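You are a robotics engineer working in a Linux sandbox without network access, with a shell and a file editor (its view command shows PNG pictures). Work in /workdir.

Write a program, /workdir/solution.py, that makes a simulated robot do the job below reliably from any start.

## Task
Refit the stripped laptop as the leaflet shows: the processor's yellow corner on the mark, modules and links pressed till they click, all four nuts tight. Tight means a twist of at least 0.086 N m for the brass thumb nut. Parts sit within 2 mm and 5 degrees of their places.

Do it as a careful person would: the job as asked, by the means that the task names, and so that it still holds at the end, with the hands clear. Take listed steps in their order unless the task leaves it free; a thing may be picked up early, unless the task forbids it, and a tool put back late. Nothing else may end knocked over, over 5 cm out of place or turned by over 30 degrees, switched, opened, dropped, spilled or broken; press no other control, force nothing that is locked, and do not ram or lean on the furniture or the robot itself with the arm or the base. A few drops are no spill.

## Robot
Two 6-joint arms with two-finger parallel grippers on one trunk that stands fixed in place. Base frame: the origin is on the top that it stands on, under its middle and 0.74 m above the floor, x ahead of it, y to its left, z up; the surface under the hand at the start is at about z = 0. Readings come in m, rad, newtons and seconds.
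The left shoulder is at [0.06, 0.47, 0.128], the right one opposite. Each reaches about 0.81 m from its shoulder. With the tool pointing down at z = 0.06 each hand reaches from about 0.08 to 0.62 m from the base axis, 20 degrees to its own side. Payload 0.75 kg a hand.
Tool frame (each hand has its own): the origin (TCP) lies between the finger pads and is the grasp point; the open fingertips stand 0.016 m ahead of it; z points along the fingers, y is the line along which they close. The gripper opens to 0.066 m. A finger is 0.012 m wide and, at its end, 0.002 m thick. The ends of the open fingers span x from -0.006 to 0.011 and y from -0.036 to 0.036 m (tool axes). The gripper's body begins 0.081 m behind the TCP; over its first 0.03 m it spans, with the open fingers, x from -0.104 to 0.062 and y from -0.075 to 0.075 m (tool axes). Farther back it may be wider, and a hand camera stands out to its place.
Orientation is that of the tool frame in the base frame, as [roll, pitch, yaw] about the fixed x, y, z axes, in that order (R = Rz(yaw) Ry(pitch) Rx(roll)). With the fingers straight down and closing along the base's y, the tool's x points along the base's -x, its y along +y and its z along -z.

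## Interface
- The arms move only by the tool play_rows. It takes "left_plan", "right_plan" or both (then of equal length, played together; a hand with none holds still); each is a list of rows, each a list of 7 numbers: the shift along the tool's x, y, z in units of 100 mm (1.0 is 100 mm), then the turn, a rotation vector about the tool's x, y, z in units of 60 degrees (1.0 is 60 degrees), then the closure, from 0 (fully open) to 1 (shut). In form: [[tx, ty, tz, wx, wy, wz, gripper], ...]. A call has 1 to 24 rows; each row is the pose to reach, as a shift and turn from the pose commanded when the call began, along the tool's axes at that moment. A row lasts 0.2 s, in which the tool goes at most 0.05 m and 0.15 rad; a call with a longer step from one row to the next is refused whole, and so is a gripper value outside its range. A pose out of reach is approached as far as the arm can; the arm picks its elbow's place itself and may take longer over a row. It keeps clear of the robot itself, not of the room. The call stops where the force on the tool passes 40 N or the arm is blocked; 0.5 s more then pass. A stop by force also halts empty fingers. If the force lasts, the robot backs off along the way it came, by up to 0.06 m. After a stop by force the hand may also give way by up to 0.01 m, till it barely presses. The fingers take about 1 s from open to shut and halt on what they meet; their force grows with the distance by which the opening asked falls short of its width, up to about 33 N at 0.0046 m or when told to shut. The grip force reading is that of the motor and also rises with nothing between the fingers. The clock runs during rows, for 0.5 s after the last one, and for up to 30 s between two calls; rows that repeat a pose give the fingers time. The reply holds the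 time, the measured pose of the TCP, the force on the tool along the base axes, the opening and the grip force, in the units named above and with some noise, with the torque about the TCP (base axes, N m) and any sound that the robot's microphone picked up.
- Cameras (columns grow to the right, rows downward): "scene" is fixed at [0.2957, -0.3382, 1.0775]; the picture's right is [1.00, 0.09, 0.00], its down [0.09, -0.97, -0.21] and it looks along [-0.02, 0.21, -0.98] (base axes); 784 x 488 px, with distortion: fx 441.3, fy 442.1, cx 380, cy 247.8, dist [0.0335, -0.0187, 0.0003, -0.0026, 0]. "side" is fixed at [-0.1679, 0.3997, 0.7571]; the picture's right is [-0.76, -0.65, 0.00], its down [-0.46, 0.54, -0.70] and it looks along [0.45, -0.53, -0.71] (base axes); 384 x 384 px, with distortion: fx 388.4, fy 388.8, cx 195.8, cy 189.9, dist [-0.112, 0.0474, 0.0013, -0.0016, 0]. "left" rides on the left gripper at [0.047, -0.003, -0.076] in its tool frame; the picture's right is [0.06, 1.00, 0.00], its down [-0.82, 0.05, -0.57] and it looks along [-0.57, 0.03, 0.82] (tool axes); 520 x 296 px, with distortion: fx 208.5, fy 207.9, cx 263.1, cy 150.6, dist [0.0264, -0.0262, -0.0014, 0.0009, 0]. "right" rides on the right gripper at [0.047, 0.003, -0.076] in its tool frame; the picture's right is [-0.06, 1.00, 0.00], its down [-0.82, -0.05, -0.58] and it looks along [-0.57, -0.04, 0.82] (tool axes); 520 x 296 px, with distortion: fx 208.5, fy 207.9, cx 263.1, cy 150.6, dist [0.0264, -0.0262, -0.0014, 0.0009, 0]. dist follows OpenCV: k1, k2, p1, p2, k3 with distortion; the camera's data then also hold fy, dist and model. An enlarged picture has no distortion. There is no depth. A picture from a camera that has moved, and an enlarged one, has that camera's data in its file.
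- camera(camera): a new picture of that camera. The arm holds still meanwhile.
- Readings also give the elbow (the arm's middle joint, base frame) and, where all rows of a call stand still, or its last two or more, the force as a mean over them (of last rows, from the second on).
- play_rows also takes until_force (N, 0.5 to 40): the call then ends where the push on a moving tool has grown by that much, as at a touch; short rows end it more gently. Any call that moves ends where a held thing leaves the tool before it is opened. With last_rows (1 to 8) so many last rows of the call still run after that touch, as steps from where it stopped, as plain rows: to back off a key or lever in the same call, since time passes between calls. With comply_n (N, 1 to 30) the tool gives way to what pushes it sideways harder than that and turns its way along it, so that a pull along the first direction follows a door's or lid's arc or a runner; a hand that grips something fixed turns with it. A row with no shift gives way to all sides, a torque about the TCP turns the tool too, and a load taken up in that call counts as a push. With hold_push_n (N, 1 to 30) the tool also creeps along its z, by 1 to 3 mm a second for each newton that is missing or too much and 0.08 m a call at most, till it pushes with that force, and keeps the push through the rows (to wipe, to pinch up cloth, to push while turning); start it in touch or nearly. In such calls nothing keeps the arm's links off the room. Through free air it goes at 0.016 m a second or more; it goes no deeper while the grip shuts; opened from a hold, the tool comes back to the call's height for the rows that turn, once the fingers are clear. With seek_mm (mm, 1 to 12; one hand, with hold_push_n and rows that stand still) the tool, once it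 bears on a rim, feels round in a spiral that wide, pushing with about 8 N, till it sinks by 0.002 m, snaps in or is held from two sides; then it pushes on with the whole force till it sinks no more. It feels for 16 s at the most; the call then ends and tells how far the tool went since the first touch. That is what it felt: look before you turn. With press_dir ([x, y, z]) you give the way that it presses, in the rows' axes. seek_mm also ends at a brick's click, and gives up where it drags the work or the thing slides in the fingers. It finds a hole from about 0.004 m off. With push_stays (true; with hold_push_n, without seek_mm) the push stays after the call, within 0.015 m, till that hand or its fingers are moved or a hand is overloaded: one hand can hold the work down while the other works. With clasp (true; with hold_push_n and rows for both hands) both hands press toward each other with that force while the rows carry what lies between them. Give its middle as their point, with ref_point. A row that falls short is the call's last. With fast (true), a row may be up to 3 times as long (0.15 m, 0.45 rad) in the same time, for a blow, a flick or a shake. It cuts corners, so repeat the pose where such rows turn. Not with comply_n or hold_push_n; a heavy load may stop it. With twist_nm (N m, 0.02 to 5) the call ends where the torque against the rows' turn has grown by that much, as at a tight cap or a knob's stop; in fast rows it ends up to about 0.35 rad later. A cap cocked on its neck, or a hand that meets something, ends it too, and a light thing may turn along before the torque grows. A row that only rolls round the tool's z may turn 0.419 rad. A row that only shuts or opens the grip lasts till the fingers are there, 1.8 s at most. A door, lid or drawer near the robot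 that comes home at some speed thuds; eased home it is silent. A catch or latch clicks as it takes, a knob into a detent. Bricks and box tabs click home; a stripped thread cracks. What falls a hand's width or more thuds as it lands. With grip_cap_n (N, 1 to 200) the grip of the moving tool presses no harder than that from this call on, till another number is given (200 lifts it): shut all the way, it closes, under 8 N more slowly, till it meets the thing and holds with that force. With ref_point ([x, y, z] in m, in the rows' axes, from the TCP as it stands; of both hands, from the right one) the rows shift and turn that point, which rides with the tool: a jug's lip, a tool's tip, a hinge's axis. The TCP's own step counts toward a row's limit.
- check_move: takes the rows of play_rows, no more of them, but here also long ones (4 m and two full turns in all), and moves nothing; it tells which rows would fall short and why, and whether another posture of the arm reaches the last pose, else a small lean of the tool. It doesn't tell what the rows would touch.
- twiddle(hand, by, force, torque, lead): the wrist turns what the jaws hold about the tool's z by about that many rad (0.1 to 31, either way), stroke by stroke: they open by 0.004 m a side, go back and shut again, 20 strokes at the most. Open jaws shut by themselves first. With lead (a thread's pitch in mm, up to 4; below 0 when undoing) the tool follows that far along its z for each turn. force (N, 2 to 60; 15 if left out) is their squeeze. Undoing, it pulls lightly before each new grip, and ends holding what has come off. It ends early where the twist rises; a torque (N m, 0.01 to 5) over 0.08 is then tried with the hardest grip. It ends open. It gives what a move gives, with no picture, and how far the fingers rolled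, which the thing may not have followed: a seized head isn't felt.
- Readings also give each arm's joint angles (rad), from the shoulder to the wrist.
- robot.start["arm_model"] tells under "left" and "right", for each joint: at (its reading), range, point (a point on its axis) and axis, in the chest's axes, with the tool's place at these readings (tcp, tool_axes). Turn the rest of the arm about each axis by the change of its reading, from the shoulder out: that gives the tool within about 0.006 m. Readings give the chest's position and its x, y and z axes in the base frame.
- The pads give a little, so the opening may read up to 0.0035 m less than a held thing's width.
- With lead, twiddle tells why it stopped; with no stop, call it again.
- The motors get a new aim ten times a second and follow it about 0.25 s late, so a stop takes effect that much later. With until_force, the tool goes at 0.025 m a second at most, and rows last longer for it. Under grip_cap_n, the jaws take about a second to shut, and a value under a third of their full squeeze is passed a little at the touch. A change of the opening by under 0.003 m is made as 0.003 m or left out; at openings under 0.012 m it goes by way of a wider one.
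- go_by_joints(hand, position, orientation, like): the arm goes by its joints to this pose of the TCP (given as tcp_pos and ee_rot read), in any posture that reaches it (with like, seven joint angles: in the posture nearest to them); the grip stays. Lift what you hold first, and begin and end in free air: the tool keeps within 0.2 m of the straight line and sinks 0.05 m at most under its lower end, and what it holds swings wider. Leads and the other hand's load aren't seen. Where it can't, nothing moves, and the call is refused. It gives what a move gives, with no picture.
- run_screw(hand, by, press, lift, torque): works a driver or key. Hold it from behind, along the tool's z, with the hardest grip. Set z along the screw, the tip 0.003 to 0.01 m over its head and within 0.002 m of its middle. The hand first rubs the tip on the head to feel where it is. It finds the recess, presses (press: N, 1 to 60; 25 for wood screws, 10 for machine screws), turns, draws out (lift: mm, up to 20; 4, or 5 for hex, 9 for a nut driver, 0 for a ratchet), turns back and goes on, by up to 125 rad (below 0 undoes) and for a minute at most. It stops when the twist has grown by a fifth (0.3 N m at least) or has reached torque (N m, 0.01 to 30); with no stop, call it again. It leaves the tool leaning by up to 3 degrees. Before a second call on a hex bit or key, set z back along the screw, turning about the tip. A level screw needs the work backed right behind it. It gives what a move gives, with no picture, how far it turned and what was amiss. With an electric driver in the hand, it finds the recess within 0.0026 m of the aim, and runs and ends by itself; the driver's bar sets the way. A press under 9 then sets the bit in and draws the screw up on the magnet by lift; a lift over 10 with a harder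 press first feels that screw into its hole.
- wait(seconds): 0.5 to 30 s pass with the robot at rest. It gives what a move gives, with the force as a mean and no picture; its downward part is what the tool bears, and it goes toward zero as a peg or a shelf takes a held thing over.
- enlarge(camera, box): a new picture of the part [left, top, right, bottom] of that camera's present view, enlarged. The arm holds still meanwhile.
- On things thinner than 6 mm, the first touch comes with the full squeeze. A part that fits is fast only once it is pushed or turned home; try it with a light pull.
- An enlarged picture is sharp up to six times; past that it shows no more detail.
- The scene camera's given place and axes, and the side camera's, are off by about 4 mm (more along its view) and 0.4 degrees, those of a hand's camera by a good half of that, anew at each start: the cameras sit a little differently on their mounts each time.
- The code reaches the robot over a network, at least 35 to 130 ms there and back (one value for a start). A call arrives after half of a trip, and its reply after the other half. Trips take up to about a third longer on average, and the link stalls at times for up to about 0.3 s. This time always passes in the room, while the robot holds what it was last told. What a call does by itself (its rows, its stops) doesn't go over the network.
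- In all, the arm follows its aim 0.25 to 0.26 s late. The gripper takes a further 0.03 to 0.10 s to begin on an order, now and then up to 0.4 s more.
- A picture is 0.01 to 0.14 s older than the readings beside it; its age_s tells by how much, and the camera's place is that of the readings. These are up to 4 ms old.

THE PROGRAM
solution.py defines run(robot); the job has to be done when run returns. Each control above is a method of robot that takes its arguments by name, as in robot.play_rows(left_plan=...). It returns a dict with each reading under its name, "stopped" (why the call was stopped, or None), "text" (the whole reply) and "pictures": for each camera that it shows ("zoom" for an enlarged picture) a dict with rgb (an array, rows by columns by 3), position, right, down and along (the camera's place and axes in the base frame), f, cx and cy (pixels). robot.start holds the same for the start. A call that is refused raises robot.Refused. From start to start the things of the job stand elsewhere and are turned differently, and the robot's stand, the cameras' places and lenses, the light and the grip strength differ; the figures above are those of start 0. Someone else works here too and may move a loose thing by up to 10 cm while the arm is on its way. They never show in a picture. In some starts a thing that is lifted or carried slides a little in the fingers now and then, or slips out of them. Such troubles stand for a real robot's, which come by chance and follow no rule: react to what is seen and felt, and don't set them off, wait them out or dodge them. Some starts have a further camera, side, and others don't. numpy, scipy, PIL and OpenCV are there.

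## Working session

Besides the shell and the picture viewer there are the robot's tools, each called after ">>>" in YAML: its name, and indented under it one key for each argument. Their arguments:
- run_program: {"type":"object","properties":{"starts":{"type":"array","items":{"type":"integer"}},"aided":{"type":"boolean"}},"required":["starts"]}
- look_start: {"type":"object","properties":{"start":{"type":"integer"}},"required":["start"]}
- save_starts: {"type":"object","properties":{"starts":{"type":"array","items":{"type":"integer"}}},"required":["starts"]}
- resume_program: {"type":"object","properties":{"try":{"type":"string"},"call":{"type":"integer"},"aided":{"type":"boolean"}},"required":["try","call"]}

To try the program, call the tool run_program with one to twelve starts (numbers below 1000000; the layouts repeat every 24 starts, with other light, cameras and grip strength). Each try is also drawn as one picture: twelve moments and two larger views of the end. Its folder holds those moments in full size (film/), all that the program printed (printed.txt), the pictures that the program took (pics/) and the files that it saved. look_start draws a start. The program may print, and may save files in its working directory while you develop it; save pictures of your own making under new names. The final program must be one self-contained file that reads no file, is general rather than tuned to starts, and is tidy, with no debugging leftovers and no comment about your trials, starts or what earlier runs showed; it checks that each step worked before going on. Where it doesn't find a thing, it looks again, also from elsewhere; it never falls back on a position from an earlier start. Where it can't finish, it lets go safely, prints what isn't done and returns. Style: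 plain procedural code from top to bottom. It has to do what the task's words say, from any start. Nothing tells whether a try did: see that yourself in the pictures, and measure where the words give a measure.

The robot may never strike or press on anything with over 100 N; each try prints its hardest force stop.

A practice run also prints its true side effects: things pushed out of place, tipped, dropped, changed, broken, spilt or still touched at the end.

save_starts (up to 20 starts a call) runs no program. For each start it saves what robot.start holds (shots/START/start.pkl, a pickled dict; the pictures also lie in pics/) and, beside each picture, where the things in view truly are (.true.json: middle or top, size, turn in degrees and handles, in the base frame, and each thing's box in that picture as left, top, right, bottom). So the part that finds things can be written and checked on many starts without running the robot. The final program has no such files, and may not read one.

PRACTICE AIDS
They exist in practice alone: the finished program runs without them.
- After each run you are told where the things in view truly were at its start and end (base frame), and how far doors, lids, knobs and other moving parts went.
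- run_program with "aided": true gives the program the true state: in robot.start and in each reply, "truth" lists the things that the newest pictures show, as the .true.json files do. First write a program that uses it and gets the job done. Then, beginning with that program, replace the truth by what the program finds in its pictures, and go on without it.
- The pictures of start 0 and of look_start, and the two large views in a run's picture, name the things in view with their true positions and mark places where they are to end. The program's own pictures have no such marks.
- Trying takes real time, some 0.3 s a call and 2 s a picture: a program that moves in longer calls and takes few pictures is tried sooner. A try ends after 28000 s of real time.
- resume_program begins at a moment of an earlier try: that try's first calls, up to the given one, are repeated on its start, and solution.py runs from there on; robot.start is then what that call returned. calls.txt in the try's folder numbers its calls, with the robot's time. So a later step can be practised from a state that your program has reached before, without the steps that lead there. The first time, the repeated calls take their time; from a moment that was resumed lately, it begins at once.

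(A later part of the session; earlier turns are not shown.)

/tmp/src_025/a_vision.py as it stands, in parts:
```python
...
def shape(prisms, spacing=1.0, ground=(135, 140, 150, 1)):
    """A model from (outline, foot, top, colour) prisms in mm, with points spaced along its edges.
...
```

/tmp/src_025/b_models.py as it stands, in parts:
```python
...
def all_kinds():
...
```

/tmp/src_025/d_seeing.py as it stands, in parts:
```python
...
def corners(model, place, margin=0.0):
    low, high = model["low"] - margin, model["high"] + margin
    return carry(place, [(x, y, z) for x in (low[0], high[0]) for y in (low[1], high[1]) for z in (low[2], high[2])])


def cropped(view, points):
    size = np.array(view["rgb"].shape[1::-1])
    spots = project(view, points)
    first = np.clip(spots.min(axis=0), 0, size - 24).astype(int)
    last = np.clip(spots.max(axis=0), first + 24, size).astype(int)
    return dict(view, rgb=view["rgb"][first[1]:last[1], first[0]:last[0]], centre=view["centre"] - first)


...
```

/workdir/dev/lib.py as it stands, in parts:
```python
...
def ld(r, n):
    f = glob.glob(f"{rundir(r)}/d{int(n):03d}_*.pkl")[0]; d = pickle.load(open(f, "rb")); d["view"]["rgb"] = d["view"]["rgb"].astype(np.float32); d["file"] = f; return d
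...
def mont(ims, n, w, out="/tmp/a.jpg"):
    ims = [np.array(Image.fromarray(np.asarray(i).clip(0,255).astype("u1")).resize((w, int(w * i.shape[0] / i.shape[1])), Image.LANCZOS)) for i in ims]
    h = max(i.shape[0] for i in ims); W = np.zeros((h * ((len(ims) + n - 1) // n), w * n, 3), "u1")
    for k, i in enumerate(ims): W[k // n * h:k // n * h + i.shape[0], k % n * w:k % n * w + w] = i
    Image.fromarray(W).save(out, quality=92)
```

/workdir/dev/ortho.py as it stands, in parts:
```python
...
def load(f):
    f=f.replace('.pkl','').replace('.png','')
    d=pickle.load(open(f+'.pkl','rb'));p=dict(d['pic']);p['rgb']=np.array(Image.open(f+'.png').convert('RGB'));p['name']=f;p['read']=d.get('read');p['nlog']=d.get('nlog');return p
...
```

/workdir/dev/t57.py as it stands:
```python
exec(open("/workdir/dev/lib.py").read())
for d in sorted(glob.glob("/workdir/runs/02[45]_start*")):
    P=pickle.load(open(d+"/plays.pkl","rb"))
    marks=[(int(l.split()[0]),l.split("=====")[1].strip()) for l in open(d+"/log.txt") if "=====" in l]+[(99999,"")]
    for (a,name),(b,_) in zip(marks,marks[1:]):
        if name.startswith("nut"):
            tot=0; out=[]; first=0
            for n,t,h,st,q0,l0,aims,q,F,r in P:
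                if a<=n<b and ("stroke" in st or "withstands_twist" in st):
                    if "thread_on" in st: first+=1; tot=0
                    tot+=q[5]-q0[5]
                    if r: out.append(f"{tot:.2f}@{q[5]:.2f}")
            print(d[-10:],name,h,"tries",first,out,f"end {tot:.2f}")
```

View /tmp/b.jpg

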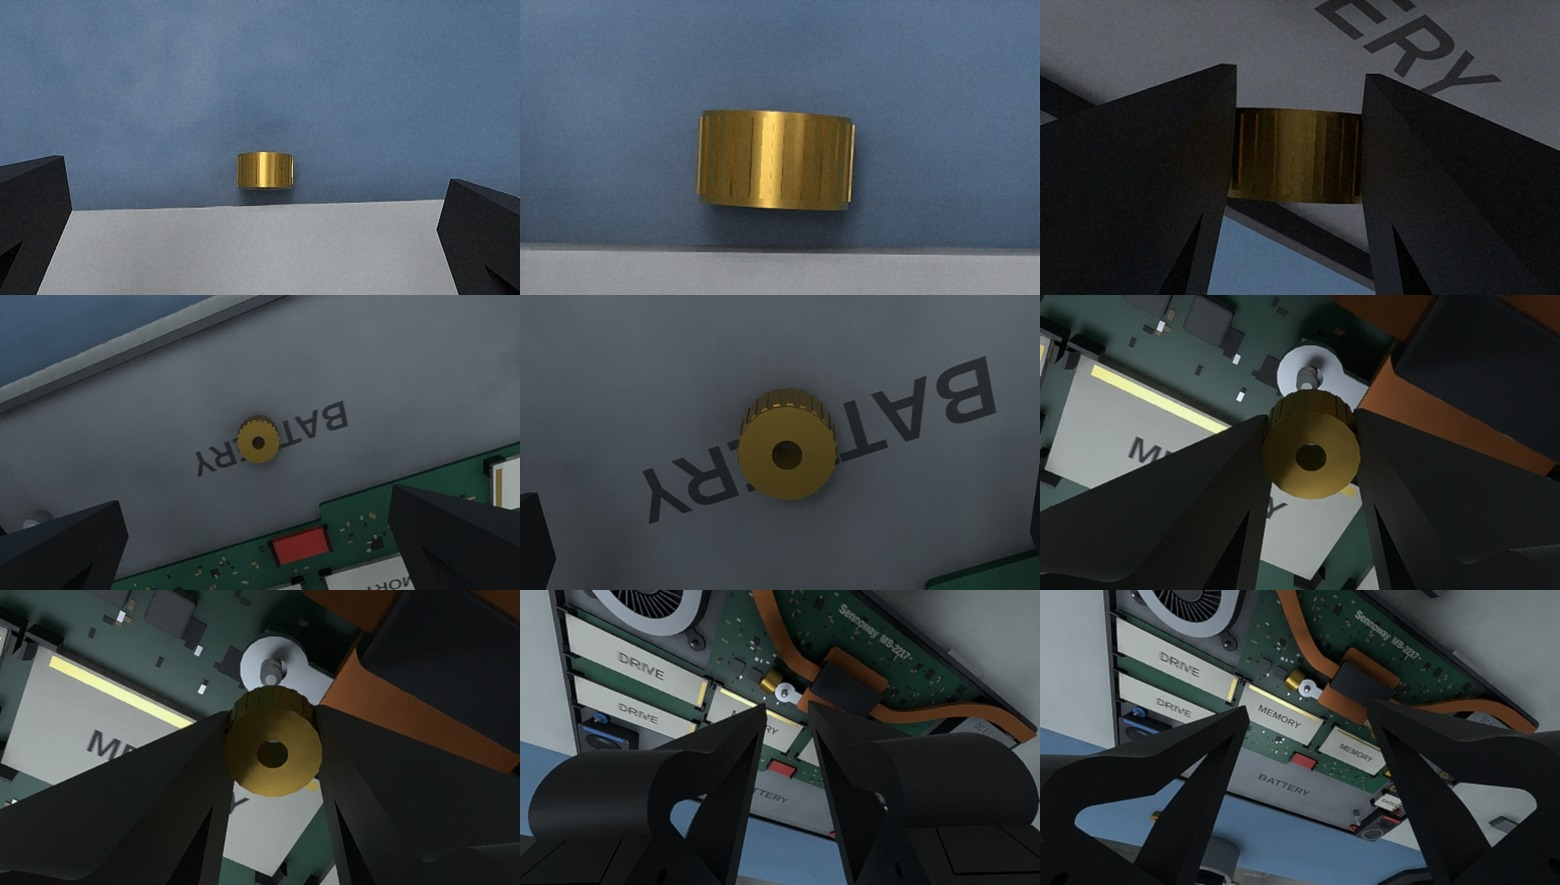

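View /tmp/a.jpg

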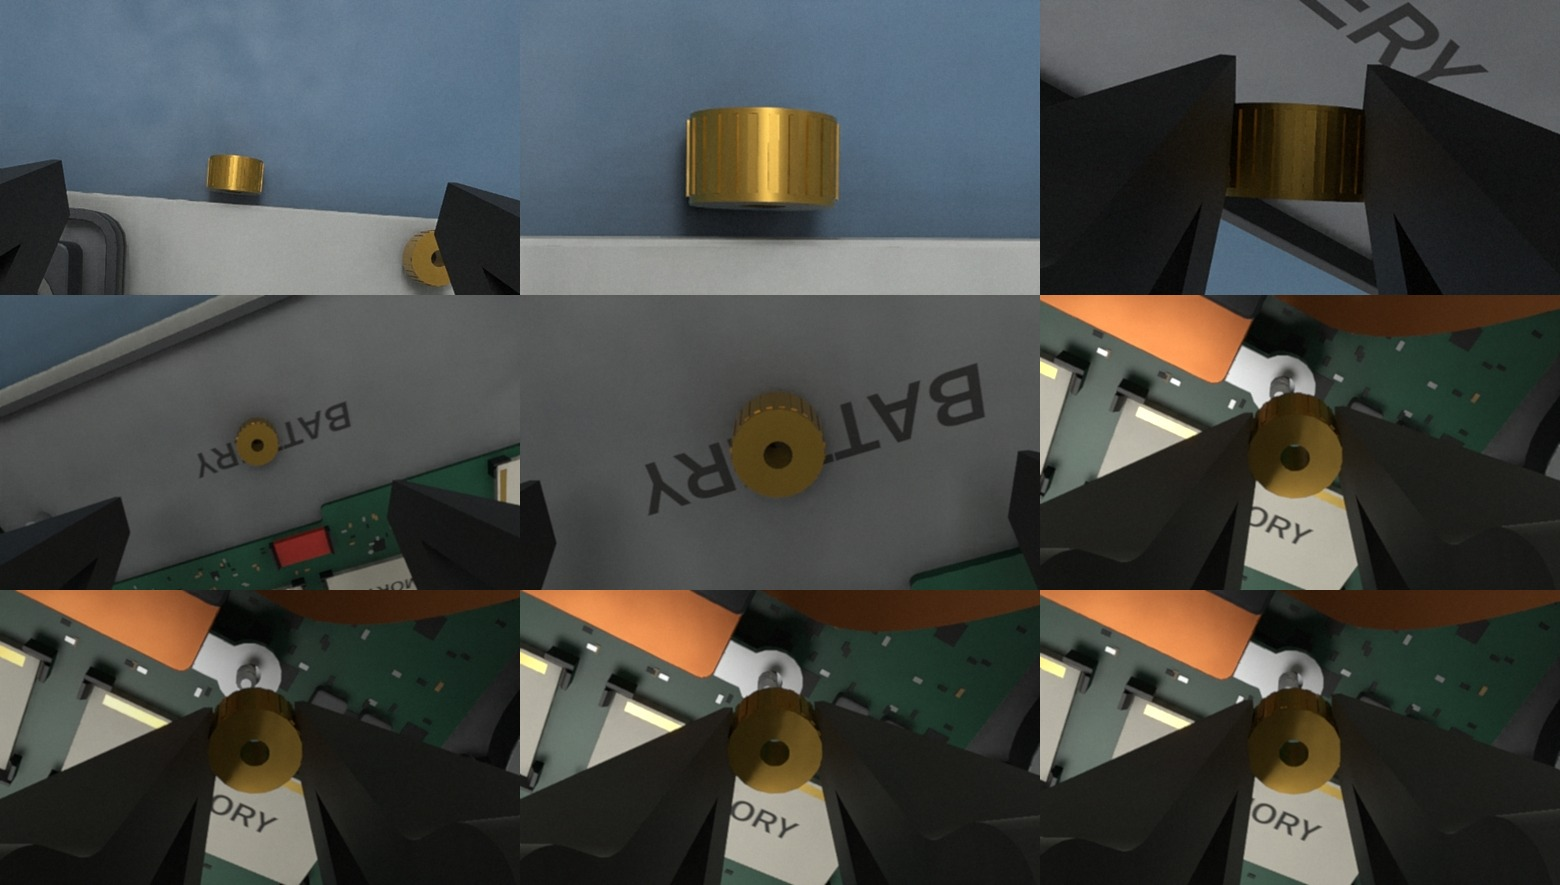

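```bash
cd /workdir; ls runs/025_start9/pics | tail -8; ls runs/025_start9/pics | wc -l; cat runs/025_start9/printed.txt | tail -20; ls shots | head -30; python - <<'E'
import json,glob
for s in (2,9):
    for f in glob.glob(f'/workdir/shots/{s}/pics/*scene*.true.json'):
        d=json.load(open(f))
        for t in (d['things'] if isinstance(d,dict) else d):
            if 'nut' in t['name']: print(s,t)
E
```

```text
716_zoom.json
716_zoom.png
717_zoom.json
717_zoom.png
740_zoom.json
740_zoom.png
741_zoom.json
741_zoom.png
206
Not done: nut, nut, radio card, drive, drive, memory module, memory module, battery, nut, nut, red link, yellow link
0
1
10
11
12
13
14
15
16
17
18
19
2
20
21
22
23
3
4
5
6
7
8
9
2 {'name': 'brass thumb nut', 'centre': [0.177, 0.212, 0.007], 'size': [0.015, 0.015, 0.009], 'yaw': -92.0, 'tilt': 90, 'foot_top_z': [-0.003, 0.017], 'box': [229, 320, 240, 329]}
9 {'name': 'brass thumb nut', 'centre': [0.178, 0.153, 0.007], 'size': [0.015, 0.015, 0.009], 'yaw': 89.0, 'tilt': 90, 'foot_top_z': [-0.003, 0.017], 'box': [398, 342, 407, 350]}
```

```bash
cd /workdir; grep -h -B3 -A3 "stroke" runs/025_start5/log.txt | grep -E "lower|stroke" | head -4| cut -c1-200; for r in 0 1 5 6 8; do grep -E "withstands_pull|thread_on" runs/025_start$r/log.txt | awk '{print $3,$5}' | tr '\n' ';'; echo; done; for r in 0 1 5 6 8; do grep -B4 "withstands_pull" <(grep -v -E "push|opening|travel|learn|match" runs/025_start$r/log.txt) | grep -E "lower|stroke|withst" | cut -c1-170; done | head -90
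```

```text
 465    554     lower 3 off [-0.  -0.1 -1.1] rot [ 0.1  0.2 -0.1] F [-0.4 -0.3 10.9]
 467    564    stroke None q6 2.733 twist 0.04 tip [33.7 50.3 37.6] lead [ 8.7 -3.9  5.2  1.5  2.   7.1] F [ 2.5  1.9 10. ] 12.9 []
 499    602     lower 2 off [-1.1  0.9 -1.2] rot [0.2 0.  0. ] F [1.1 0.6 5.4]
 501    612    stroke None q6 2.729 twist 0.02 tip [33.4 46.9 34.8] lead [  2.6 -13.2   3.    0.    6.6   5.2] F [5.  6.1 7.5] 12.9 []
withstands_pull False;withstands_pull True;thread_on True;withstands_pull True;thread_on True;withstands_pull True;thread_on True;withstands_pull True;thread_on True;
withstands_pull True;thread_on True;withstands_pull False;withstands_pull True;thread_on True;withstands_pull True;thread_on True;withstands_pull True;thread_on True;
withstands_pull False;withstands_pull True;thread_on True;withstands_pull True;thread_on True;withstands_pull True;thread_on True;withstands_pull True;thread_on True;
withstands_pull True;thread_on True;withstands_pull True;thread_on True;withstands_pull True;thread_on True;withstands_pull True;thread_on True;
withstands_pull True;thread_on True;withstands_pull True;thread_on True;withstands_pull True;thread_on True;withstands_pull True;thread_on True;
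 456    515     lower 3 off [ 0.6 -0.2 -1.1] rot [0.2 0.3 0.3] F [-0.9 -1.2  9.1]
 458    525    stroke None q6 2.734 twist 0.0 tip [32.9 49.3 37.5] lead [ 4.  -1.9  5.1  3.9 -3.3  2.4] F [ 2.3  2.1 10.9] 13.0 []
 466    533    withstands_pull -> False
 481    554     lower 4 off [-0.8  0.5 -4. ] rot [ 0.1  0.  -0. ] F [-2.1 -0.7 12.4]
 483    563    stroke None q6 2.749 twist 0.06 tip [32.9 45.  34.3] lead [-3.   3.1 -2.8  1.2 -6.6  4.7] F [-2.4 -1.6 13.3] 13.0 []
 491    571    withstands_pull -> True
 749    968     lower 4 off [-0.8  1.6 -3.5] rot [ 0.4  0.1 -0.4] F [-0.6 -0.2 11.7]
 751    978    stroke None q6 2.743 twist 0.05 tip [-33.5  44.8  34.9] lead [-1.4  1.2  0.7  1.7 -2.2  5.7] F [-1.1 -0.9  9.3] 13.9 []
 758    985    withstands_pull -> True
1400   1767     lower 2 off [-0.5  0.6 -1.4] rot [0.1 0.2 0. ] F [-1.5  0.8  7. ]
1402   1777    stroke None q6 2.696 twist 0.02 tip [101.9 -70.9  37. ] lead [ 1.5 -7.   5.3 -4.6 -9.9 13.1] F [-0.4  1.8  8.3] 13.0 []
1409   1784    withstands_pull -> True
1677   2204     lower 2 off [-2.6  2.  -0.3] rot [ 0.2  0.1 -0.1] F [-0.5  2.6  5.2]
1679   2213    stroke None q6 2.723 twist 0.02 tip [-101.3  -70.9   34.4] lead [ -2.8 -11.    5.9  -5.5   0.5  11.8] F [1.8 4.8 7.1] 13.4 []
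1685   2219    withstands_pull -> True
 449    500     lower 2 off [ 1.3  0.9 -1.2] rot [ 0.1  0.2 -0.1] F [1.6 2.2 8.9]
 451    510    stroke None q6 2.735 twist 0.01 tip [32.5 47.6 34.8] lead [-0.4 -5.8 -1.5 -0.8  1.9  9. ] F [1.3 2.6 8. ] 13.6 []
 457    516    withstands_pull -> True
 766    963     lower 3 off [-0.1  1.  -0.7] rot [0.1 0.2 0.1] F [0.8 0.4 5.3]
 767    965    stroke stopped in row 7 (right hand): the force on the tool passed its limit at 40 N (the reading q6 -2.112 twist -0.03 tip [-31.8  46.3  36. ] lead [  0. 
 772    970    withstands_pull -> False
 789    984     lower 3 off [ 0.6 -0.9 -2.9] rot [-0.2 -0.   0.1] F [-0.6 -1.   6.8]
 791    994    stroke None q6 2.729 twist 0.06 tip [-33.1  46.9  35.2] lead [  0.7 -10.2  -5.7   0.2  -7.2  21.6] F [-0.3 -0.4 10.5] 13.0 []
 796    998    withstands_pull -> True
1586   1920     lower 2 off [ 0.7 -0.9 -2. ] rot [-0.1 -0.2  0.1] F [-0.2  1.8  6. ]
1588   1929    stroke None q6 2.747 twist 0.02 tip [ 99.9 -69.2  36.2] lead [ 2.9 -5.7  1.8  1.5 -5.5  2.8] F [-0.6 -1.1 10. ] 13.6 []
1594   1935    withstands_pull -> True
1813   2282     lower 2 off [-0.8 -0.3 -2.3] rot [-0.2 -0.2  0. ] F [-1.   1.5  7.7]
1815   2292    stroke None q6 2.739 twist 0.02 tip [-100.2  -69.9   36.6] lead [  3.9  -7.1   1.9  -3.4 -12.1   9. ] F [-2.6  3.5  9.5] 13.9 []
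1821   2297    withstands_pull -> True
 465    554     lower 3 off [-0.  -0.1 -1.1] rot [ 0.1  0.2 -0.1] F [-0.4 -0.3 10.9]
 467    564    stroke None q6 2.733 twist 0.04 tip [33.7 50.3 37.6] lead [ 8.7 -3.9  5.2  1.5  2.   7.1] F [ 2.5  1.9 10. ] 12.9 []
 476    573    withstands_pull -> False
 499    602     lower 2 off [-1.1  0.9 -1.2] rot [0.2 0.  0. ] F [1.1 0.6 5.4]
 501    612    stroke None q6 2.729 twist 0.02 tip [33.4 46.9 34.8] lead [  2.6 -13.2   3.    0.    6.6   5.2] F [5.  6.1 7.5] 12.9 []
 506    617    withstands_pull -> True
 813   1084     lower 4 off [ 0.8 -0.4 -3.3] rot [-0.1  0.2 -0.1] F [ 1.   1.5 10.8]
 815   1093    stroke None q6 2.729 twist 0.05 tip [-31.9  47.2  33.7] lead [ 5.7 -3.9  2.3  0.5 -5.9  9.9] F [-2.4 -4.8  7.9] 12.9 []
 823   1102    withstands_pull -> True
1610   2081     lower 3 off [ 0.5 -0.1 -2.2] rot [-0.1 -0.2 -0.1] F [-1.5 -2.6 13.7]
1612   2091    stroke None q6 2.729 twist 0.06 tip [100.5 -69.1  35.5] lead [ 0.1  3.4 -0.8  7.  -6.4 11.9] F [-0.7 -3.4 13.6] 12.9 []
1621   2100    withstands_pull -> True
1811   2412     lower 3 off [-0.4 -1.7 -2.5] rot [-0. -0.  0.] F [0.4 1.6 9.1]
1813   2422    stroke None q6 2.734 twist 0.06 tip [-99.  -69.5  35.3] lead [ 2.6 -3.2  2.  -5.5 -2.6 10.5] F [-0.8 -0.8  8.3] 12.9 []
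1818   2427    withstands_pull -> True
 409    464     lower 3 off [ 1.2 -0.7 -3.3] rot [0.1 0.1 0.4] F [-0.1  0.3  9.1]
 411    473    stroke None q6 2.738 twist 0.05 tip [32.4 47.5 35.4] lead [  0.1 -10.8   8.3   2.7 -11.6   4.8] F [ 0.6 -1.  10.7] 13.1 []
 417    479    withstands_pull -> True
 658    871     lower 2 off [-0.6  0.8 -1.1] rot [ 0.1  0.  -0.1] F [1.4 1.4 5.6]
 660    881    stroke None q6 2.740 twist 0.0 tip [-32.1  47.1  35.1] lead [ -1.9 -11.5   4.8  -0.1  -4.2   6.9] F [2.6 4.7 8.4] 13.1 []
 665    886    withstands_pull -> True
1356   1772     lower 3 off [ 0.7 -0.9 -2.2] rot [-0.3 -0.1 -0.1] F [-2.2 -3.7 13.1]
1358   1782    stroke None q6 2.743 twist 0.02 tip [101.1 -69.1  35.6] lead [ 3.2  3.6  2.1  6.6 -8.3  0.2] F [-2.6 -6.1 14.8] 13.1 []
1366   1790    withstands_pull -> True
1611   2162     lower 2 off [-1.2 -0.5 -2.2] rot [-0.1 -0.2  0.2] F [0.  1.1 5.6]
1613   2171    stroke None q6 2.747 twist 0.01 tip [-100.5  -71.7   35.8] lead [ 2.3 -7.  -1.  -6.2  0.2  3.1] F [ 0.  -0.3  6.1] 13.1 []
1617   2175    withstands_pull -> True
 658    699     lower 4 off [-0.1  0.6 -3.6] rot [-0.1  0.1 -0. ] F [-1.4 -2.6 13.1]
 660    708    stroke None q6 2.726 twist 0.0 tip [33.5 45.9 34.9] lead [ 2.  -0.5  4.5  0.1 -6.   7.1] F [-2.2 -2.1 11.2] 12.8 []
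 667    716    withstands_pull -> True
 897   1100     lower 4 off [ 0.1  0.6 -3.4] rot [ 0.1  0.1 -0.1] F [-0.9 -1.3  9.1]
 899   1110    stroke None q6 2.737 twist 0.0 tip [-33.6  46.   34.9] lead [  1.8  -5.1   9.7   5.5 -13.9   6.5] F [-2.3 -2.2 10.9] 12.8 []
 908   1119    withstands_pull -> True
1593   2030     lower 3 off [-0.9  0.5 -2.3] rot [ 0.1  0.2 -0.2] F [-1.6 -4.2 14.7]
1595   2039    stroke None q6 2.710 twist 0.05 tip [101.3 -70.   35.8] lead [ 4.6 -0.4  2.9  4.5 -6.4  8.8] F [-1.3 -1.8 14. ] 12.8 []
1604   2049    withstands_pull -> True
1820   2421     lower 3 off [-1.3 -0.5 -2.6] rot [-0.2 -0.3  0.1] F [-0.9 -3.   9.5]
1822   2430    stroke None q6 2.731 twist 0.07 tip [-99.  -69.8  35.6] lead [  2.5  -5.3  -1.8   0.4 -10.7  11.8] F [-0.1 -2.5 11.6] 12.8 []
1828   2437    withstands_pull -> True
```

```bash
cd /workdir; grep -E "match nut|recognise nut" runs/025_start6/log.txt | head -8 | cut -c1-200; grep -E "match nut|recognise nut" runs/025_start2/log.txt | head -8 | cut -c1-200; cat dev/lib.py
```

```text
 381    430    recognise nut [242.5 -145.8 0.4 h89.8 t0.0] s0.77 d [ 1.4 -1.5 -8.4][ 0.   0.  -1.2] d081_rnut
 385    433    match nut [242.7 -146.1 -0.3 h88.9 t0.2] s0.68 d [-0.4 -0.2 -0.5][ 0.2  0.  -0.2] d083_nut
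 401    456     match nut [32.2 45.0 52.3 h18.8 t0.0] s0.58 d [ 0.  -0.3 -0.2][ 0.1  0.  -0.1] d085_nut
 579    757    match nut [33.0 46.0 29.2 h-0.4 t0.7] s0.68 d [ 0.   0.  -0.6][ 0.4 -0.5 -0.4] d087_nut
 579    757    match nut [33.0 46.0 29.2 h-0.4 t0.7] s0.68 d [ 0.   0.  -0.6][ 0.4 -0.5 -0.4] d088_nut
 587    782    recognise nut [-110.3 -198.8 3.0 h94.0 t0.0] s0.72 d [ 1.5  1.2 -6.3][0.  0.  3.1] d089_rnut
 590    792    match nut [-109.9 -198.9 1.0 h93.0 t0.2] s0.53 d [-0.2 -0.4 -2.1][-0.2 -0.1  0. ] d091_nut
 606    808    match nut [34.0 -65.6 32.2 h140.3 t0.8] s0.55 d [-0.2 -0.  -0.2][-0.1  0.8 -0. ] d093_nut
 422    501    recognise nut [46.8 -176.0 3.3 h94.5 t0.0] s0.78 d [ 1.6 -0.5 -6.6][ 0.  -0.   3.6] d091_rnut
 425    509    match nut [46.7 -176.0 0.9 h93.3 t0.1] s0.54 d [-0.   0.1 -2.4][ 0.  -0.1  0. ] d093_nut
 441    524    match nut [35.4 -67.8 32.5 h60.0 t0.7] s0.63 d [-0.7  0.7 -0.1][-0.4 -0.3 -0.1] d095_nut
 455    540    recognise nut [37.6 -67.6 17.2 h61.9 t0.0] s0.70 d [ 2.6 -0.3 -0.7][-0.  -0.   2.1] d096_rnut
 458    543    match nut [37.8 -67.5 16.7 h61.8 t0.1] s0.65 d [ 0.2 -0.2 -0.4][-0.   0.1 -0.1] d098_nut
 474    565     match nut [33.8 47.3 53.3 h-47.0 t0.6] s0.59 d [-1.1  0.3 -0.1][ 0.2 -0.5 -0.1] d100_nut
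 649    864    match nut [33.2 46.2 29.5 h0.3 t0.6] s0.67 d [ 0.2  0.2 -0.3][ 0.2 -0.6  0.3] d102_nut
 649    864    match nut [33.2 46.2 29.5 h0.3 t0.6] s0.67 d [ 0.2  0.2 -0.3][ 0.2 -0.6  0.3] d103_nut
import sys, glob, pickle, time
src = "".join(open(f).read() for f in sorted(glob.glob("/workdir/src/[a-y]_*.py")))
exec(compile(src, "src", "exec"))
from PIL import Image, ImageDraw
np.set_printoptions(precision=1, suppress=True, linewidth=200)
def rundir(r):
    a = r.split(":"); return sorted(glob.glob(f"/workdir/runs/{int(a[0]):03d}_start{a[1] if len(a) > 1 else '*'}"))[0]
def ld(r, n):
    f = glob.glob(f"{rundir(r)}/d{int(n):03d}_*.pkl")[0]; d = pickle.load(open(f, "rb")); d["view"]["rgb"] = d["view"]["rgb"].astype(np.float32); d["file"] = f; return d
def cellof(r, n): return pickle.load(open(f"{rundir(r)}/cell{n}.pkl", "rb"))
def g(x): return f"{x[:3]/MM}{x[3:]/DEG}"
def overlay(view, model, T, covers=()):
    im = view["rgb"].clip(0, 255).astype("u1").copy()
    m = edge_matches(view, model, T, covers, 3)
    if m is not None:
        off, w, _ = edge_terms(m, T, 0.8)
        for p, ww, w0 in zip(m["spot"], w, m["weight"]):
            cv2.circle(im, tuple(int(x) for x in p * 16), 10, (0, 255, 0) if ww > 0.4 * w0 else (255, 0, 255), -1, cv2.LINE_AA, 4)
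    return im
def mont(ims, n, w, out="/tmp/a.jpg"):
    ims = [np.array(Image.fromarray(np.asarray(i).clip(0,255).astype("u1")).resize((w, int(w * i.shape[0] / i.shape[1])), Image.LANCZOS)) for i in ims]
    h = max(i.shape[0] for i in ims); W = np.zeros((h * ((len(ims) + n - 1) // n), w * n, 3), "u1")
    for k, i in enumerate(ims): W[k // n * h:k // n * h + i.shape[0], k % n * w:k % n * w + w] = i
    Image.fromarray(W).save(out, quality=92)
```

```bash
cd /workdir; cat > dev/t60.py <<'E'
exec(open("/workdir/dev/lib.py").read())
K=all_kinds()
ims=[]
for r,n in [("25:2",93),("25:2",98),("25:2",100),("25:6",83),("25:2",112),("25:2",114),("25:9",100),("25:9",102),("25:2",106),("25:9",91),("25:9",94),("25:9",97)]:
    d=ld(r,n); v=cropped(d["view"],corners(K["nut"]["model"],d["T"],0.002))
    im=v["rgb"]; im=255*(im/im.max())**0.6
    s=max(im.shape[:2]); c=np.zeros((s,s,3)); c[:im.shape[0],:im.shape[1]]=im
    ims.append(c)
mont(ims,4,390)
E
python dev/t60.py
```

```text
(no output)
```

View /tmp/a.jpg

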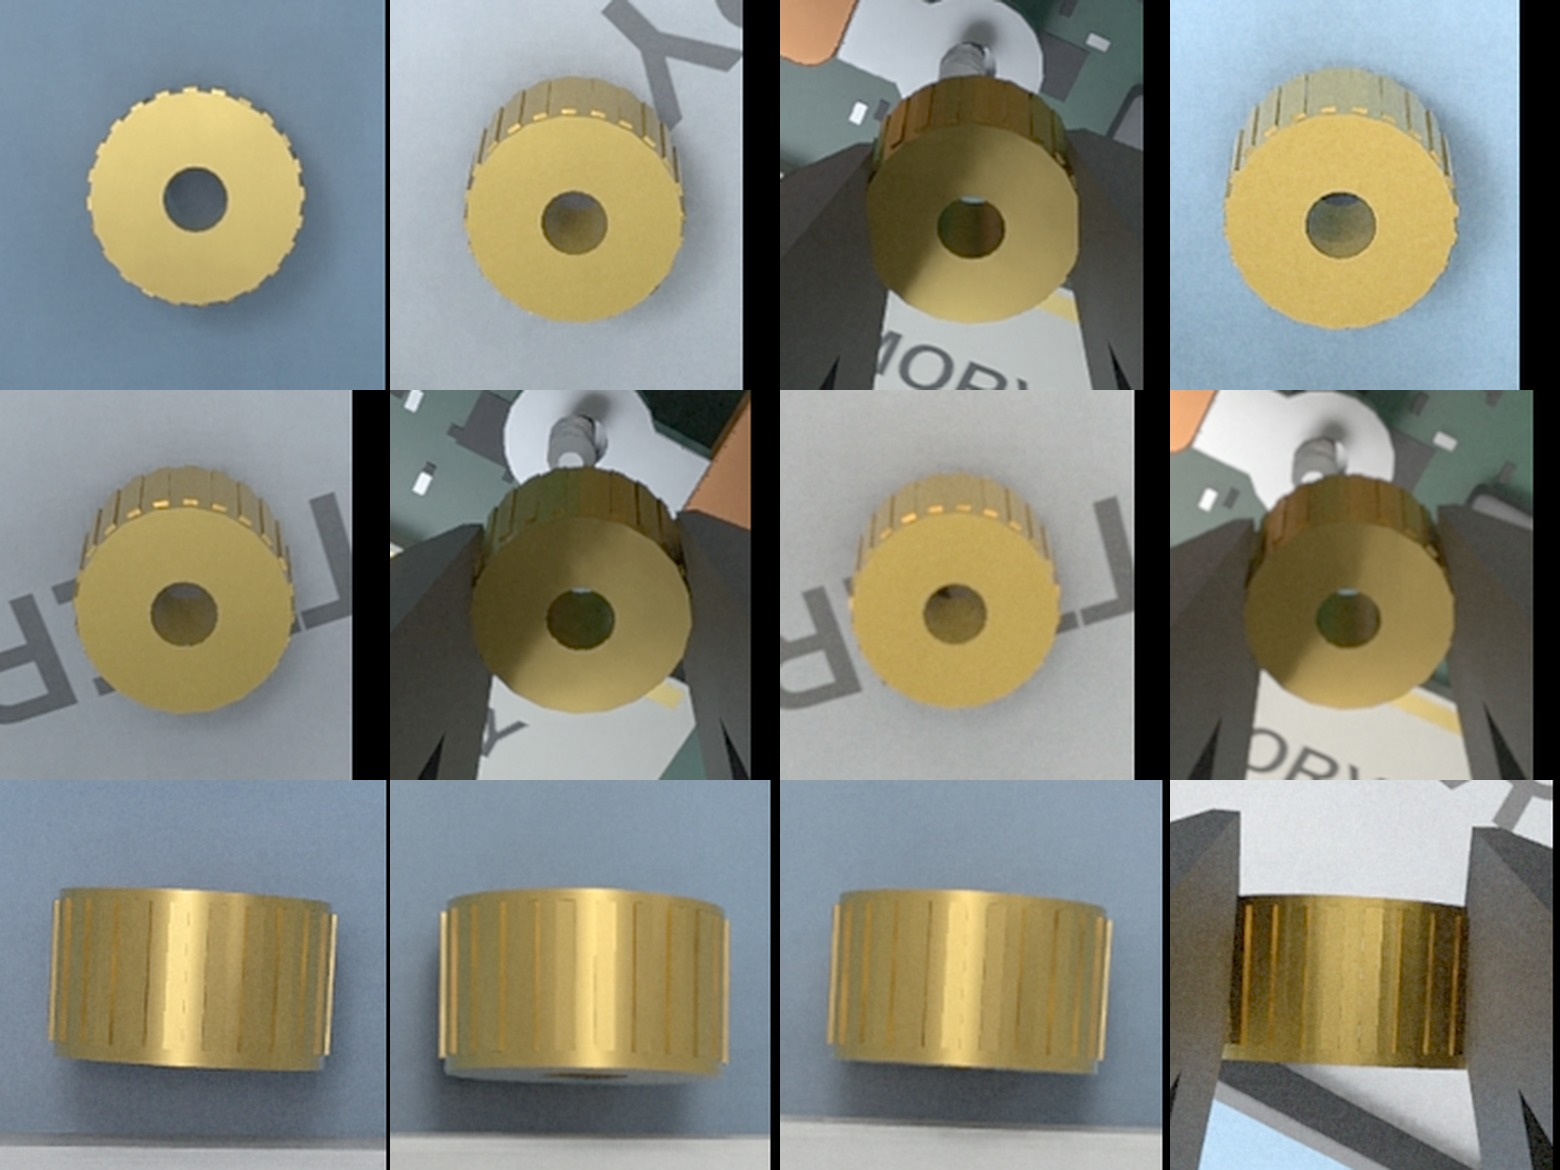

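```bash
cd /workdir; for r in 0 8; do echo "#### $r"; awk '/== nut 1/,/== nut 2/' runs/025_start$r/ramp.txt | cut -c1-110 | awk 'NR<=16 || /--|end|==/ || NR%3==0' | head -60; done; python dev/t57.py 2>&1 | tail -30
```

```text
#### 0
== nut 1 q6 2.388782576075498 twist -0.05  67.0 tilt 0
851 dq -6.7 lead 18.7 twist 0.07 Fz -1.29 open 13.2 grip 32.9  67.0 tilt 0 []
853 dq 6.8 lead 17.2 twist 0.09 Fz -1.05 open 13.2 grip 33.3  []
854 dq 7.2 lead 28.8 twist 0.22 Fz -1.53 open 13.2 grip 32.9  []
855 dq 9.6 lead 38.4 twist 0.29 Fz -1.69 open 13.2 grip 32.9  []
856 dq 17.6 lead 42.4 twist 0.26 Fz -1.47 open 13.2 grip 33.1  67.0 tilt 0 []
end  67.0 tilt 0
-- back
859 dq 0.3 lead 30.0 twist 0.2 Fz -0.47 open 13.2 grip 32.5  67.0 tilt 0 []
861 dq 1.0 lead 17.4 twist 0.09 Fz 1.81 open 13.2 grip 32.1  []
862 dq -4.9 lead 11.2 twist 0.02 Fz -1.23 open 13.2 grip 33.2  []
863 dq -12.6 lead 7.0 twist 0.0 Fz -1.49 open 13.2 grip 33.1  []
864 dq -15.8 lead -1.8 twist 0.03 Fz -1.19 open 13.2 grip 33.3  67.0 tilt 0 []
866 dq -35.3 lead 5.7 twist -0.01 Fz -2.05 open 13.0 grip 33.2  []
867 dq -41.3 lead -0.3 twist -0.1 Fz -1.79 open 13.0 grip 32.7  []
868 dq -47.9 lead -5.7 twist -0.06 Fz -1.95 open 13.0 grip 33.1  []
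871 dq -69.3 lead -8.3 twist -0.08 Fz -1.59 open 13.0 grip 33.1  []
874 dq -115.3 lead 1.7 twist -0.04 Fz -2.0 open 13.0 grip 33.0  67.0 tilt 0 []
878 dq -149.0 lead -0.6 twist -0.05 Fz -1.84 open 13.0 grip 32.9  []
882 dq -186.5 lead 0.8 twist -0.06 Fz -0.8 open 13.0 grip 32.9  []
end  67.0 tilt 0
-- again
889 dq 17.0 lead 20.2 twist 0.06 Fz 0.21 open 13.0 grip 33.7  []
892 dq 55.7 lead 26.5 twist 0.09 Fz 0.35 open 13.0 grip 33.3  67.0 tilt 0 []
896 dq 108.1 lead 19.1 twist 0.09 Fz 4.21 open 13.0 grip 33.1  []
900 dq 154.6 lead 17.6 twist 0.05 Fz 0.57 open 13.0 grip 32.9  []
904 dq 181.7 lead 35.5 twist 0.2 Fz 3.93 open 13.0 grip 33.2  []
end  67.0 tilt 0
== nut 2 q6 1.994826797929118 twist -0.13  67.0 tilt 0
#### 8
== nut 1 q6 1.88956610716051 twist -0.02  160.0 tilt 0
1003 dq -1.2 lead 13.2 twist 0.04 Fz -3.91 open 12.8 grip 33.3  160.0 tilt 0 []
1005 dq 3.6 lead 20.4 twist 0.07 Fz -3.18 open 12.8 grip 32.7  []
1006 dq 22.5 lead 13.5 twist 0.05 Fz -1.38 open 12.8 grip 33.5  []
1007 dq 25.4 lead 22.6 twist 0.1 Fz 4.64 open 12.8 grip 32.8  []
1008 dq 44.4 lead 15.6 twist 0.06 Fz -1.87 open 12.8 grip 33.0  160.0 tilt 0 []
1010 dq 51.3 lead 20.7 twist 0.07 Fz -3.03 open 12.8 grip 33.2  []
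1011 dq 61.9 lead 22.1 twist 0.11 Fz -2.41 open 12.8 grip 32.9  []
1012 dq 78.8 lead 17.2 twist 0.09 Fz 2.42 open 12.8 grip 32.9  []
1013 dq 84.4 lead 23.6 twist 0.08 Fz 2.99 open 12.8 grip 33.0  160.0 tilt 0 []
1015 dq 98.2 lead 21.8 twist 0.09 Fz -2.59 open 12.8 grip 32.7  []
1016 dq 109.8 lead 22.2 twist 0.15 Fz 2.99 open 12.8 grip 32.8  []
1017 dq 119.7 lead 24.3 twist 0.15 Fz 3.86 open 12.8 grip 33.0  []
1018 dq 124.4 lead 31.6 twist 0.14 Fz -1.8 open 12.8 grip 32.8  160.0 tilt 0 []
1020 dq 132.9 lead 35.1 twist 0.2 Fz -1.54 open 12.8 grip 33.3  []
1021 dq 154.5 lead 25.5 twist 0.22 Fz -0.98 open 12.8 grip 32.9  []
end  160.0 tilt 0
-- back
1026 dq 0.0 lead 8.6 twist 0.07 Fz 0.66 open 12.8 grip 33.1  []
1029 dq -28.8 lead 1.4 twist -0.06 Fz 1.29 open 12.8 grip 32.5  160.0 tilt 0 []
1033 dq -66.0 lead 2.6 twist -0.05 Fz 0.66 open 12.8 grip 32.8  []
1037 dq -92.0 lead -7.4 twist -0.04 Fz 2.59 open 12.8 grip 33.0  []
1041 dq -131.9 lead -3.5 twist -0.01 Fz 2.82 open 12.8 grip 33.6  []
1044 dq -169.4 lead -2.1 twist -0.11 Fz 0.35 open 12.8 grip 32.7  160.0 tilt 0 []
1048 dq -210.2 lead 2.8 twist -0.03 Fz 2.24 open 12.8 grip 32.9  []
end  160.0 tilt 0
-- again
1050 dq 1.4 lead 16.3 twist 0.04 Fz -2.21 open 12.8 grip 33.4  160.0 tilt 0 []
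1054 dq 52.8 lead 10.0 twist 0.03 Fz -1.48 open 12.8 grip 32.7  []
1058 dq 89.5 lead 18.2 twist 0.03 Fz -1.17 open 12.8 grip 33.1  []
1062 dq 133.5 lead 19.2 twist 0.1 Fz -1.45 open 12.8 grip 32.6  []
1065 dq 169.4 lead 28.4 twist 0.14 Fz -0.61 open 12.8 grip 33.0  160.0 tilt 0 []
1069 dq 209.3 lead 33.5 twist 0.22 Fz 0.2 open 12.8 grip 33.0  []
end  160.0 tilt 0
== nut 2 q6 2.451620522545955 twist -0.13  160.0 tilt 0
24_start14 nut 3 left tries 1 ['37.58@1.90'] end 37.62
024_start2 nut 0 left tries 2 ['38.51@-2.57'] end 38.51
024_start2 nut 1 left tries 0 [] end 0.00
024_start3 nut 0 left tries 1 ['38.69@-2.40'] end 38.73
024_start3 nut 1 left tries 2 ['37.87@2.17'] end 37.92
024_start3 nut 2 left tries 1 ['37.96@2.42'] end 37.96
024_start3 nut 3 left tries 1 ['38.15@2.45'] end 38.15
025_start0 nut 0 left tries 2 ['38.58@-2.50', '38.66@-2.03'] end 38.66
025_start0 nut 1 left tries 1 ['37.98@2.39'] end 37.98
025_start0 nut 2 left tries 1 ['37.54@1.99', '37.95@-2.32'] end 37.95
025_start0 nut 3 left tries 1 ['38.13@2.50'] end 38.13
025_start1 nut 0 left tries 1 ['41.14@0.03', '41.38@0.68', '41.40@1.11'] end 41.40
025_start1 nut 1 left tries 2 ['0.64@-2.11', '38.31@2.72'] end 38.31
025_start1 nut 2 left tries 1 ['38.29@2.72'] end 38.29
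025_start1 nut 3 left tries 1 ['37.99@2.29'] end 37.99
025_start2 nut 0 right tries 1 ['38.74@-2.33'] end 38.74
025_start2 nut 1 right tries 2 [] end 5.47
025_start5 nut 0 left tries 2 ['40.99@-0.04', '41.28@0.65', '41.31@1.10'] end 41.31
025_start5 nut 1 left tries 1 ['37.96@2.36'] end 37.96
025_start5 nut 2 left tries 1 ['37.92@2.38'] end 37.92
025_start5 nut 3 left tries 1 ['37.89@2.23'] end 37.89
025_start6 nut 0 left tries 1 ['38.66@-2.44'] end 38.66
025_start6 nut 1 left tries 1 ['38.40@-2.69'] end 38.40
025_start6 nut 2 left tries 1 ['37.75@2.14', '37.78@-2.70'] end 37.78
025_start6 nut 3 left tries 1 ['38.14@2.45'] end 38.14
025_start8 nut 0 left tries 1 ['38.78@-2.27'] end 38.78
025_start8 nut 1 left tries 1 ['37.52@1.89'] end 37.52
025_start8 nut 2 left tries 1 ['38.01@2.45'] end 38.01
025_start8 nut 3 left tries 1 ['37.72@2.10'] end 37.72
025_start9 nut 0 right tries 9 [] end 82.15
```

```bash
cd /workdir; for r in 0 8; do echo "#### $r"; awk '/===== nut 1/,/===== radio/' runs/025_start$r/log.txt | grep -E "stroke|match nut|RESULT|inspect" | cut -c1-260; done; grep -E "RESULT heat|match heatsink" runs/025_start{0,8,1,5,6}/log.txt | cut -c1-200 | grep -B1 RESULT
```

```text
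#### 0
 686    900    match nut [-35.2 -209.9 0.3 h95.0 t0.1] s0.54 d [-0.8  0.2 -1. ][-0.  -0.   0.5] d102_nut
 706    918    match nut [64.9 -68.4 33.2 h60.2 t0.3] s0.61 d [-0.2  0.1  0.3][ 0.  0. -0.] d104_nut
 724    939    match nut [66.2 -68.6 17.0 h61.4 t0.1] s0.59 d [ 0.1  0.1 -0.2][ 0.   0.1 -0. ] d107_nut
 740    960     match nut [-31.4 46.9 53.1 h-46.0 t0.0] s0.61 d [-0.3  0.1 -0.2][ 0.  -0.   0.1] d109_nut
 751    978    stroke None q6 2.743 twist 0.05 tip [-33.5  44.8  34.9] lead [-1.4  1.2  0.7  1.7 -2.2  5.7] F [-1.1 -0.9  9.3] 13.9 []
 773   1017    stroke None q6 2.733 twist -0.01 tip [-34.3  45.1  35.6] lead [-5.1 -6.1  4.1  0.4 -0.6  4.9] F [0.1 1.2 7.9] 13.9 []
 789   1052    stroke None q6 2.730 twist 0.0 tip [-32.   44.6  35.7] lead [ -3.6 -10.7   4.8  -1.9  -9.4  15.8] F [0.1 1.9 8.2] 13.7 []
 803   1084    stroke None q6 2.728 twist 0.04 tip [-32.8  44.7  34.7] lead [-3.5 -7.4  4.2 -3.2 -7.7 15.3] F [-2.3 -2.1 10.8] 13.0 []
 818   1116    stroke None q6 2.734 twist 0.03 tip [-33.3  45.1  34.2] lead [ -5.4 -10.7   7.6   2.2  -9.3   9.5] F [0.1 1.7 8.4] 13.0 []
 834   1150    stroke None q6 2.735 twist 0.06 tip [-33.9  45.1  34.2] lead [-1.9 -7.4  3.1 -0.1 -3.7 10.4] F [1.4 1.1 8. ] 13.0 []
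 849   1186    stroke stopped in row 17 (right hand): the torque grew by the amount asked; the commanded pose is q6 2.389 twist -0.05 tip [-33.6  45.1  34.1] lead [  0.  -19.6  -8.5   0.    0.9   0. ] F [2.3 3.4 2. ] 13.2 []
 912   1242    match nut [-33.2 46.0 29.8 h0.0 t0.3] s0.48 d [-0.2 -0.  -0. ][-0.2  0.2  0. ] d111_nut
 912   1242    match nut [-33.2 46.0 29.8 h0.0 t0.3] s0.48 d [-0.2 -0.  -0. ][-0.2  0.2  0. ] d112_nut
 912   1242   inspect -> True
 914   1248  RESULT nut 1 True [-33.2 46.0 29.8 h0.0 t0.3] truth [90. 49.  5.] z[0.0, 0.009] yaw 67.0 tilt 0
#### 8
 838   1031    match nut [-68.7 -174.4 0.9 h100.0 t0.1] s0.61 d [-0.4  0.2 -1.6][-0.  -0.1  0. ] d142_nut
 853   1046    match nut [65.6 -68.1 32.8 h59.9 t0.6] s0.63 d [-0.6  0.4 -0.2][ 0.2  0.  -0. ] d144_nut
 871   1067    match nut [65.9 -69.3 17.0 h60.2 t0.1] s0.64 d [-0.1 -0.1  0.1][ 0.   0.1 -0.3] d147_nut
 887   1090     match nut [-31.1 47.8 53.7 h-40.6 t0.5] s0.56 d [-0.6  0.2 -0.3][ 0.3 -0.4  0. ] d149_nut
 899   1110    stroke None q6 2.737 twist 0.0 tip [-33.6  46.   34.9] lead [  1.8  -5.1   9.7   5.5 -13.9   6.5] F [-2.3 -2.2 10.9] 12.8 []
 925   1155    stroke None q6 2.736 twist 0.0 tip [-33.7  46.1  34.7] lead [ 1.8 -9.5  7.  -0.  -4.4  4.7] F [1.8 2.4 6.5] 12.8 []
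 940   1189    stroke None q6 2.748 twist 0.03 tip [-32.7  46.1  34.1] lead [  1.9 -11.8   8.3   5.6  -7.1  -0.6] F [0.4 0.4 7.4] 12.8 []
 953   1220    stroke None q6 2.731 twist 0.06 tip [-32.7  46.1  34.3] lead [ -0.5 -11.5   7.6   2.4  -6.4   5.2] F [0.9 2.6 7.9] 12.8 []
 969   1255    stroke None q6 2.744 twist 0.01 tip [-32.3  45.8  33.7] lead [ -2.1 -10.5   4.6   3.6  -6.5   6. ] F [0.6 1.1 8.2] 12.8 []
 985   1292    stroke None q6 2.731 twist 0.06 tip [-32.   45.9  32.2] lead [-1.1 -9.7 -2.6  0.8 -1.3 10.7] F [-1.4 -0.8  8. ] 12.8 []
1001   1327    stroke stopped in row 12 (right hand): the torque grew by the amount asked; the commanded pose is q6 1.890 twist -0.02 tip [-32.5  46.5  34.1] lead [  0.  -21.5  -8.5   0.    1.    0. ] F [1.7 1.5 2.1] 12.8 []
1076   1400    match nut [-33.2 46.0 29.9 h0.0 t0.2] s0.65 d [-0.2  0.   0.1][0.2 0.2 0. ] d151_nut
1076   1400    match nut [-33.2 46.0 29.9 h0.0 t0.2] s0.65 d [-0.2  0.   0.1][0.2 0.2 0. ] d152_nut
1076   1400   inspect -> True
1078   1406  RESULT nut 1 True [-33.2 46.0 29.9 h0.0 t0.2] truth [128.  50.   5.] z[0.0, 0.009] yaw 160.0 tilt 0
runs/025_start0/log.txt: 391    438    match heatsink [-0.3 62.1 18.0 h-0.0 t0.5] s0.69 d [1.2 0.2 0.7][-0.4 -0.5 -0. ] d084_heatsink
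runs/025_start0/log.txt: 391    438  RESULT heat sink 0 True [-0.3 62.1 18.0 h-0.0 t0.4] truth [ 379. -141.   27.] z[0.017, 0.036] yaw -90.0 tilt 1
--
runs/025_start8/log.txt: 625    659    match heatsink [0.5 61.7 17.7 h-0.3 t0.5] s0.73 d [1.1 0.  0.6][-0.1 -0.5 -0.2] d131_heatsink
runs/025_start8/log.txt: 625    659  RESULT heat sink 0 True [0.5 61.7 17.7 h-0.3 t0.5] truth [379. -91.  27.] z[0.017, 0.037] yaw -90.0 tilt 1
--
runs/025_start1/log.txt: 417    462    match heatsink [-0.8 61.6 18.0 h0.0 t0.1] s0.78 d [-0.4 -1.1  0.9][-0.4 -0.2  0.1] d090_heatsink
runs/025_start1/log.txt: 417    462  RESULT heat sink 0 True [-0.8 61.6 18.0 h0.0 t0.1] truth [378. -40.  27.] z[0.017, 0.037] yaw -90.0 tilt 1
--
runs/025_start5/log.txt: 390    460    match heatsink [-0.2 62.3 17.9 h-0.5 t0.4] s0.76 d [ 1.2 -0.9  0.5][ 0.  -0.8 -0.3] d086_heatsink
runs/025_start5/log.txt: 390    460  RESULT heat sink 0 True [-0.2 62.3 17.9 h-0.5 t0.4] truth [379. -40.  27.] z[0.017, 0.036] yaw -90.0 tilt 1
--
runs/025_start6/log.txt: 371    422    match heatsink [0.1 62.1 17.4 h-0.1 t0.5] s0.72 d [-0.5 -0.4  0.5][-0.2 -0.6 -0.2] d080_heatsink
runs/025_start6/log.txt: 371    422  RESULT heat sink 0 True [0.1 62.1 17.4 h-0.1 t0.6] truth [379. -91.  27.] z[0.017, 0.036] yaw -90.0 tilt 1
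```

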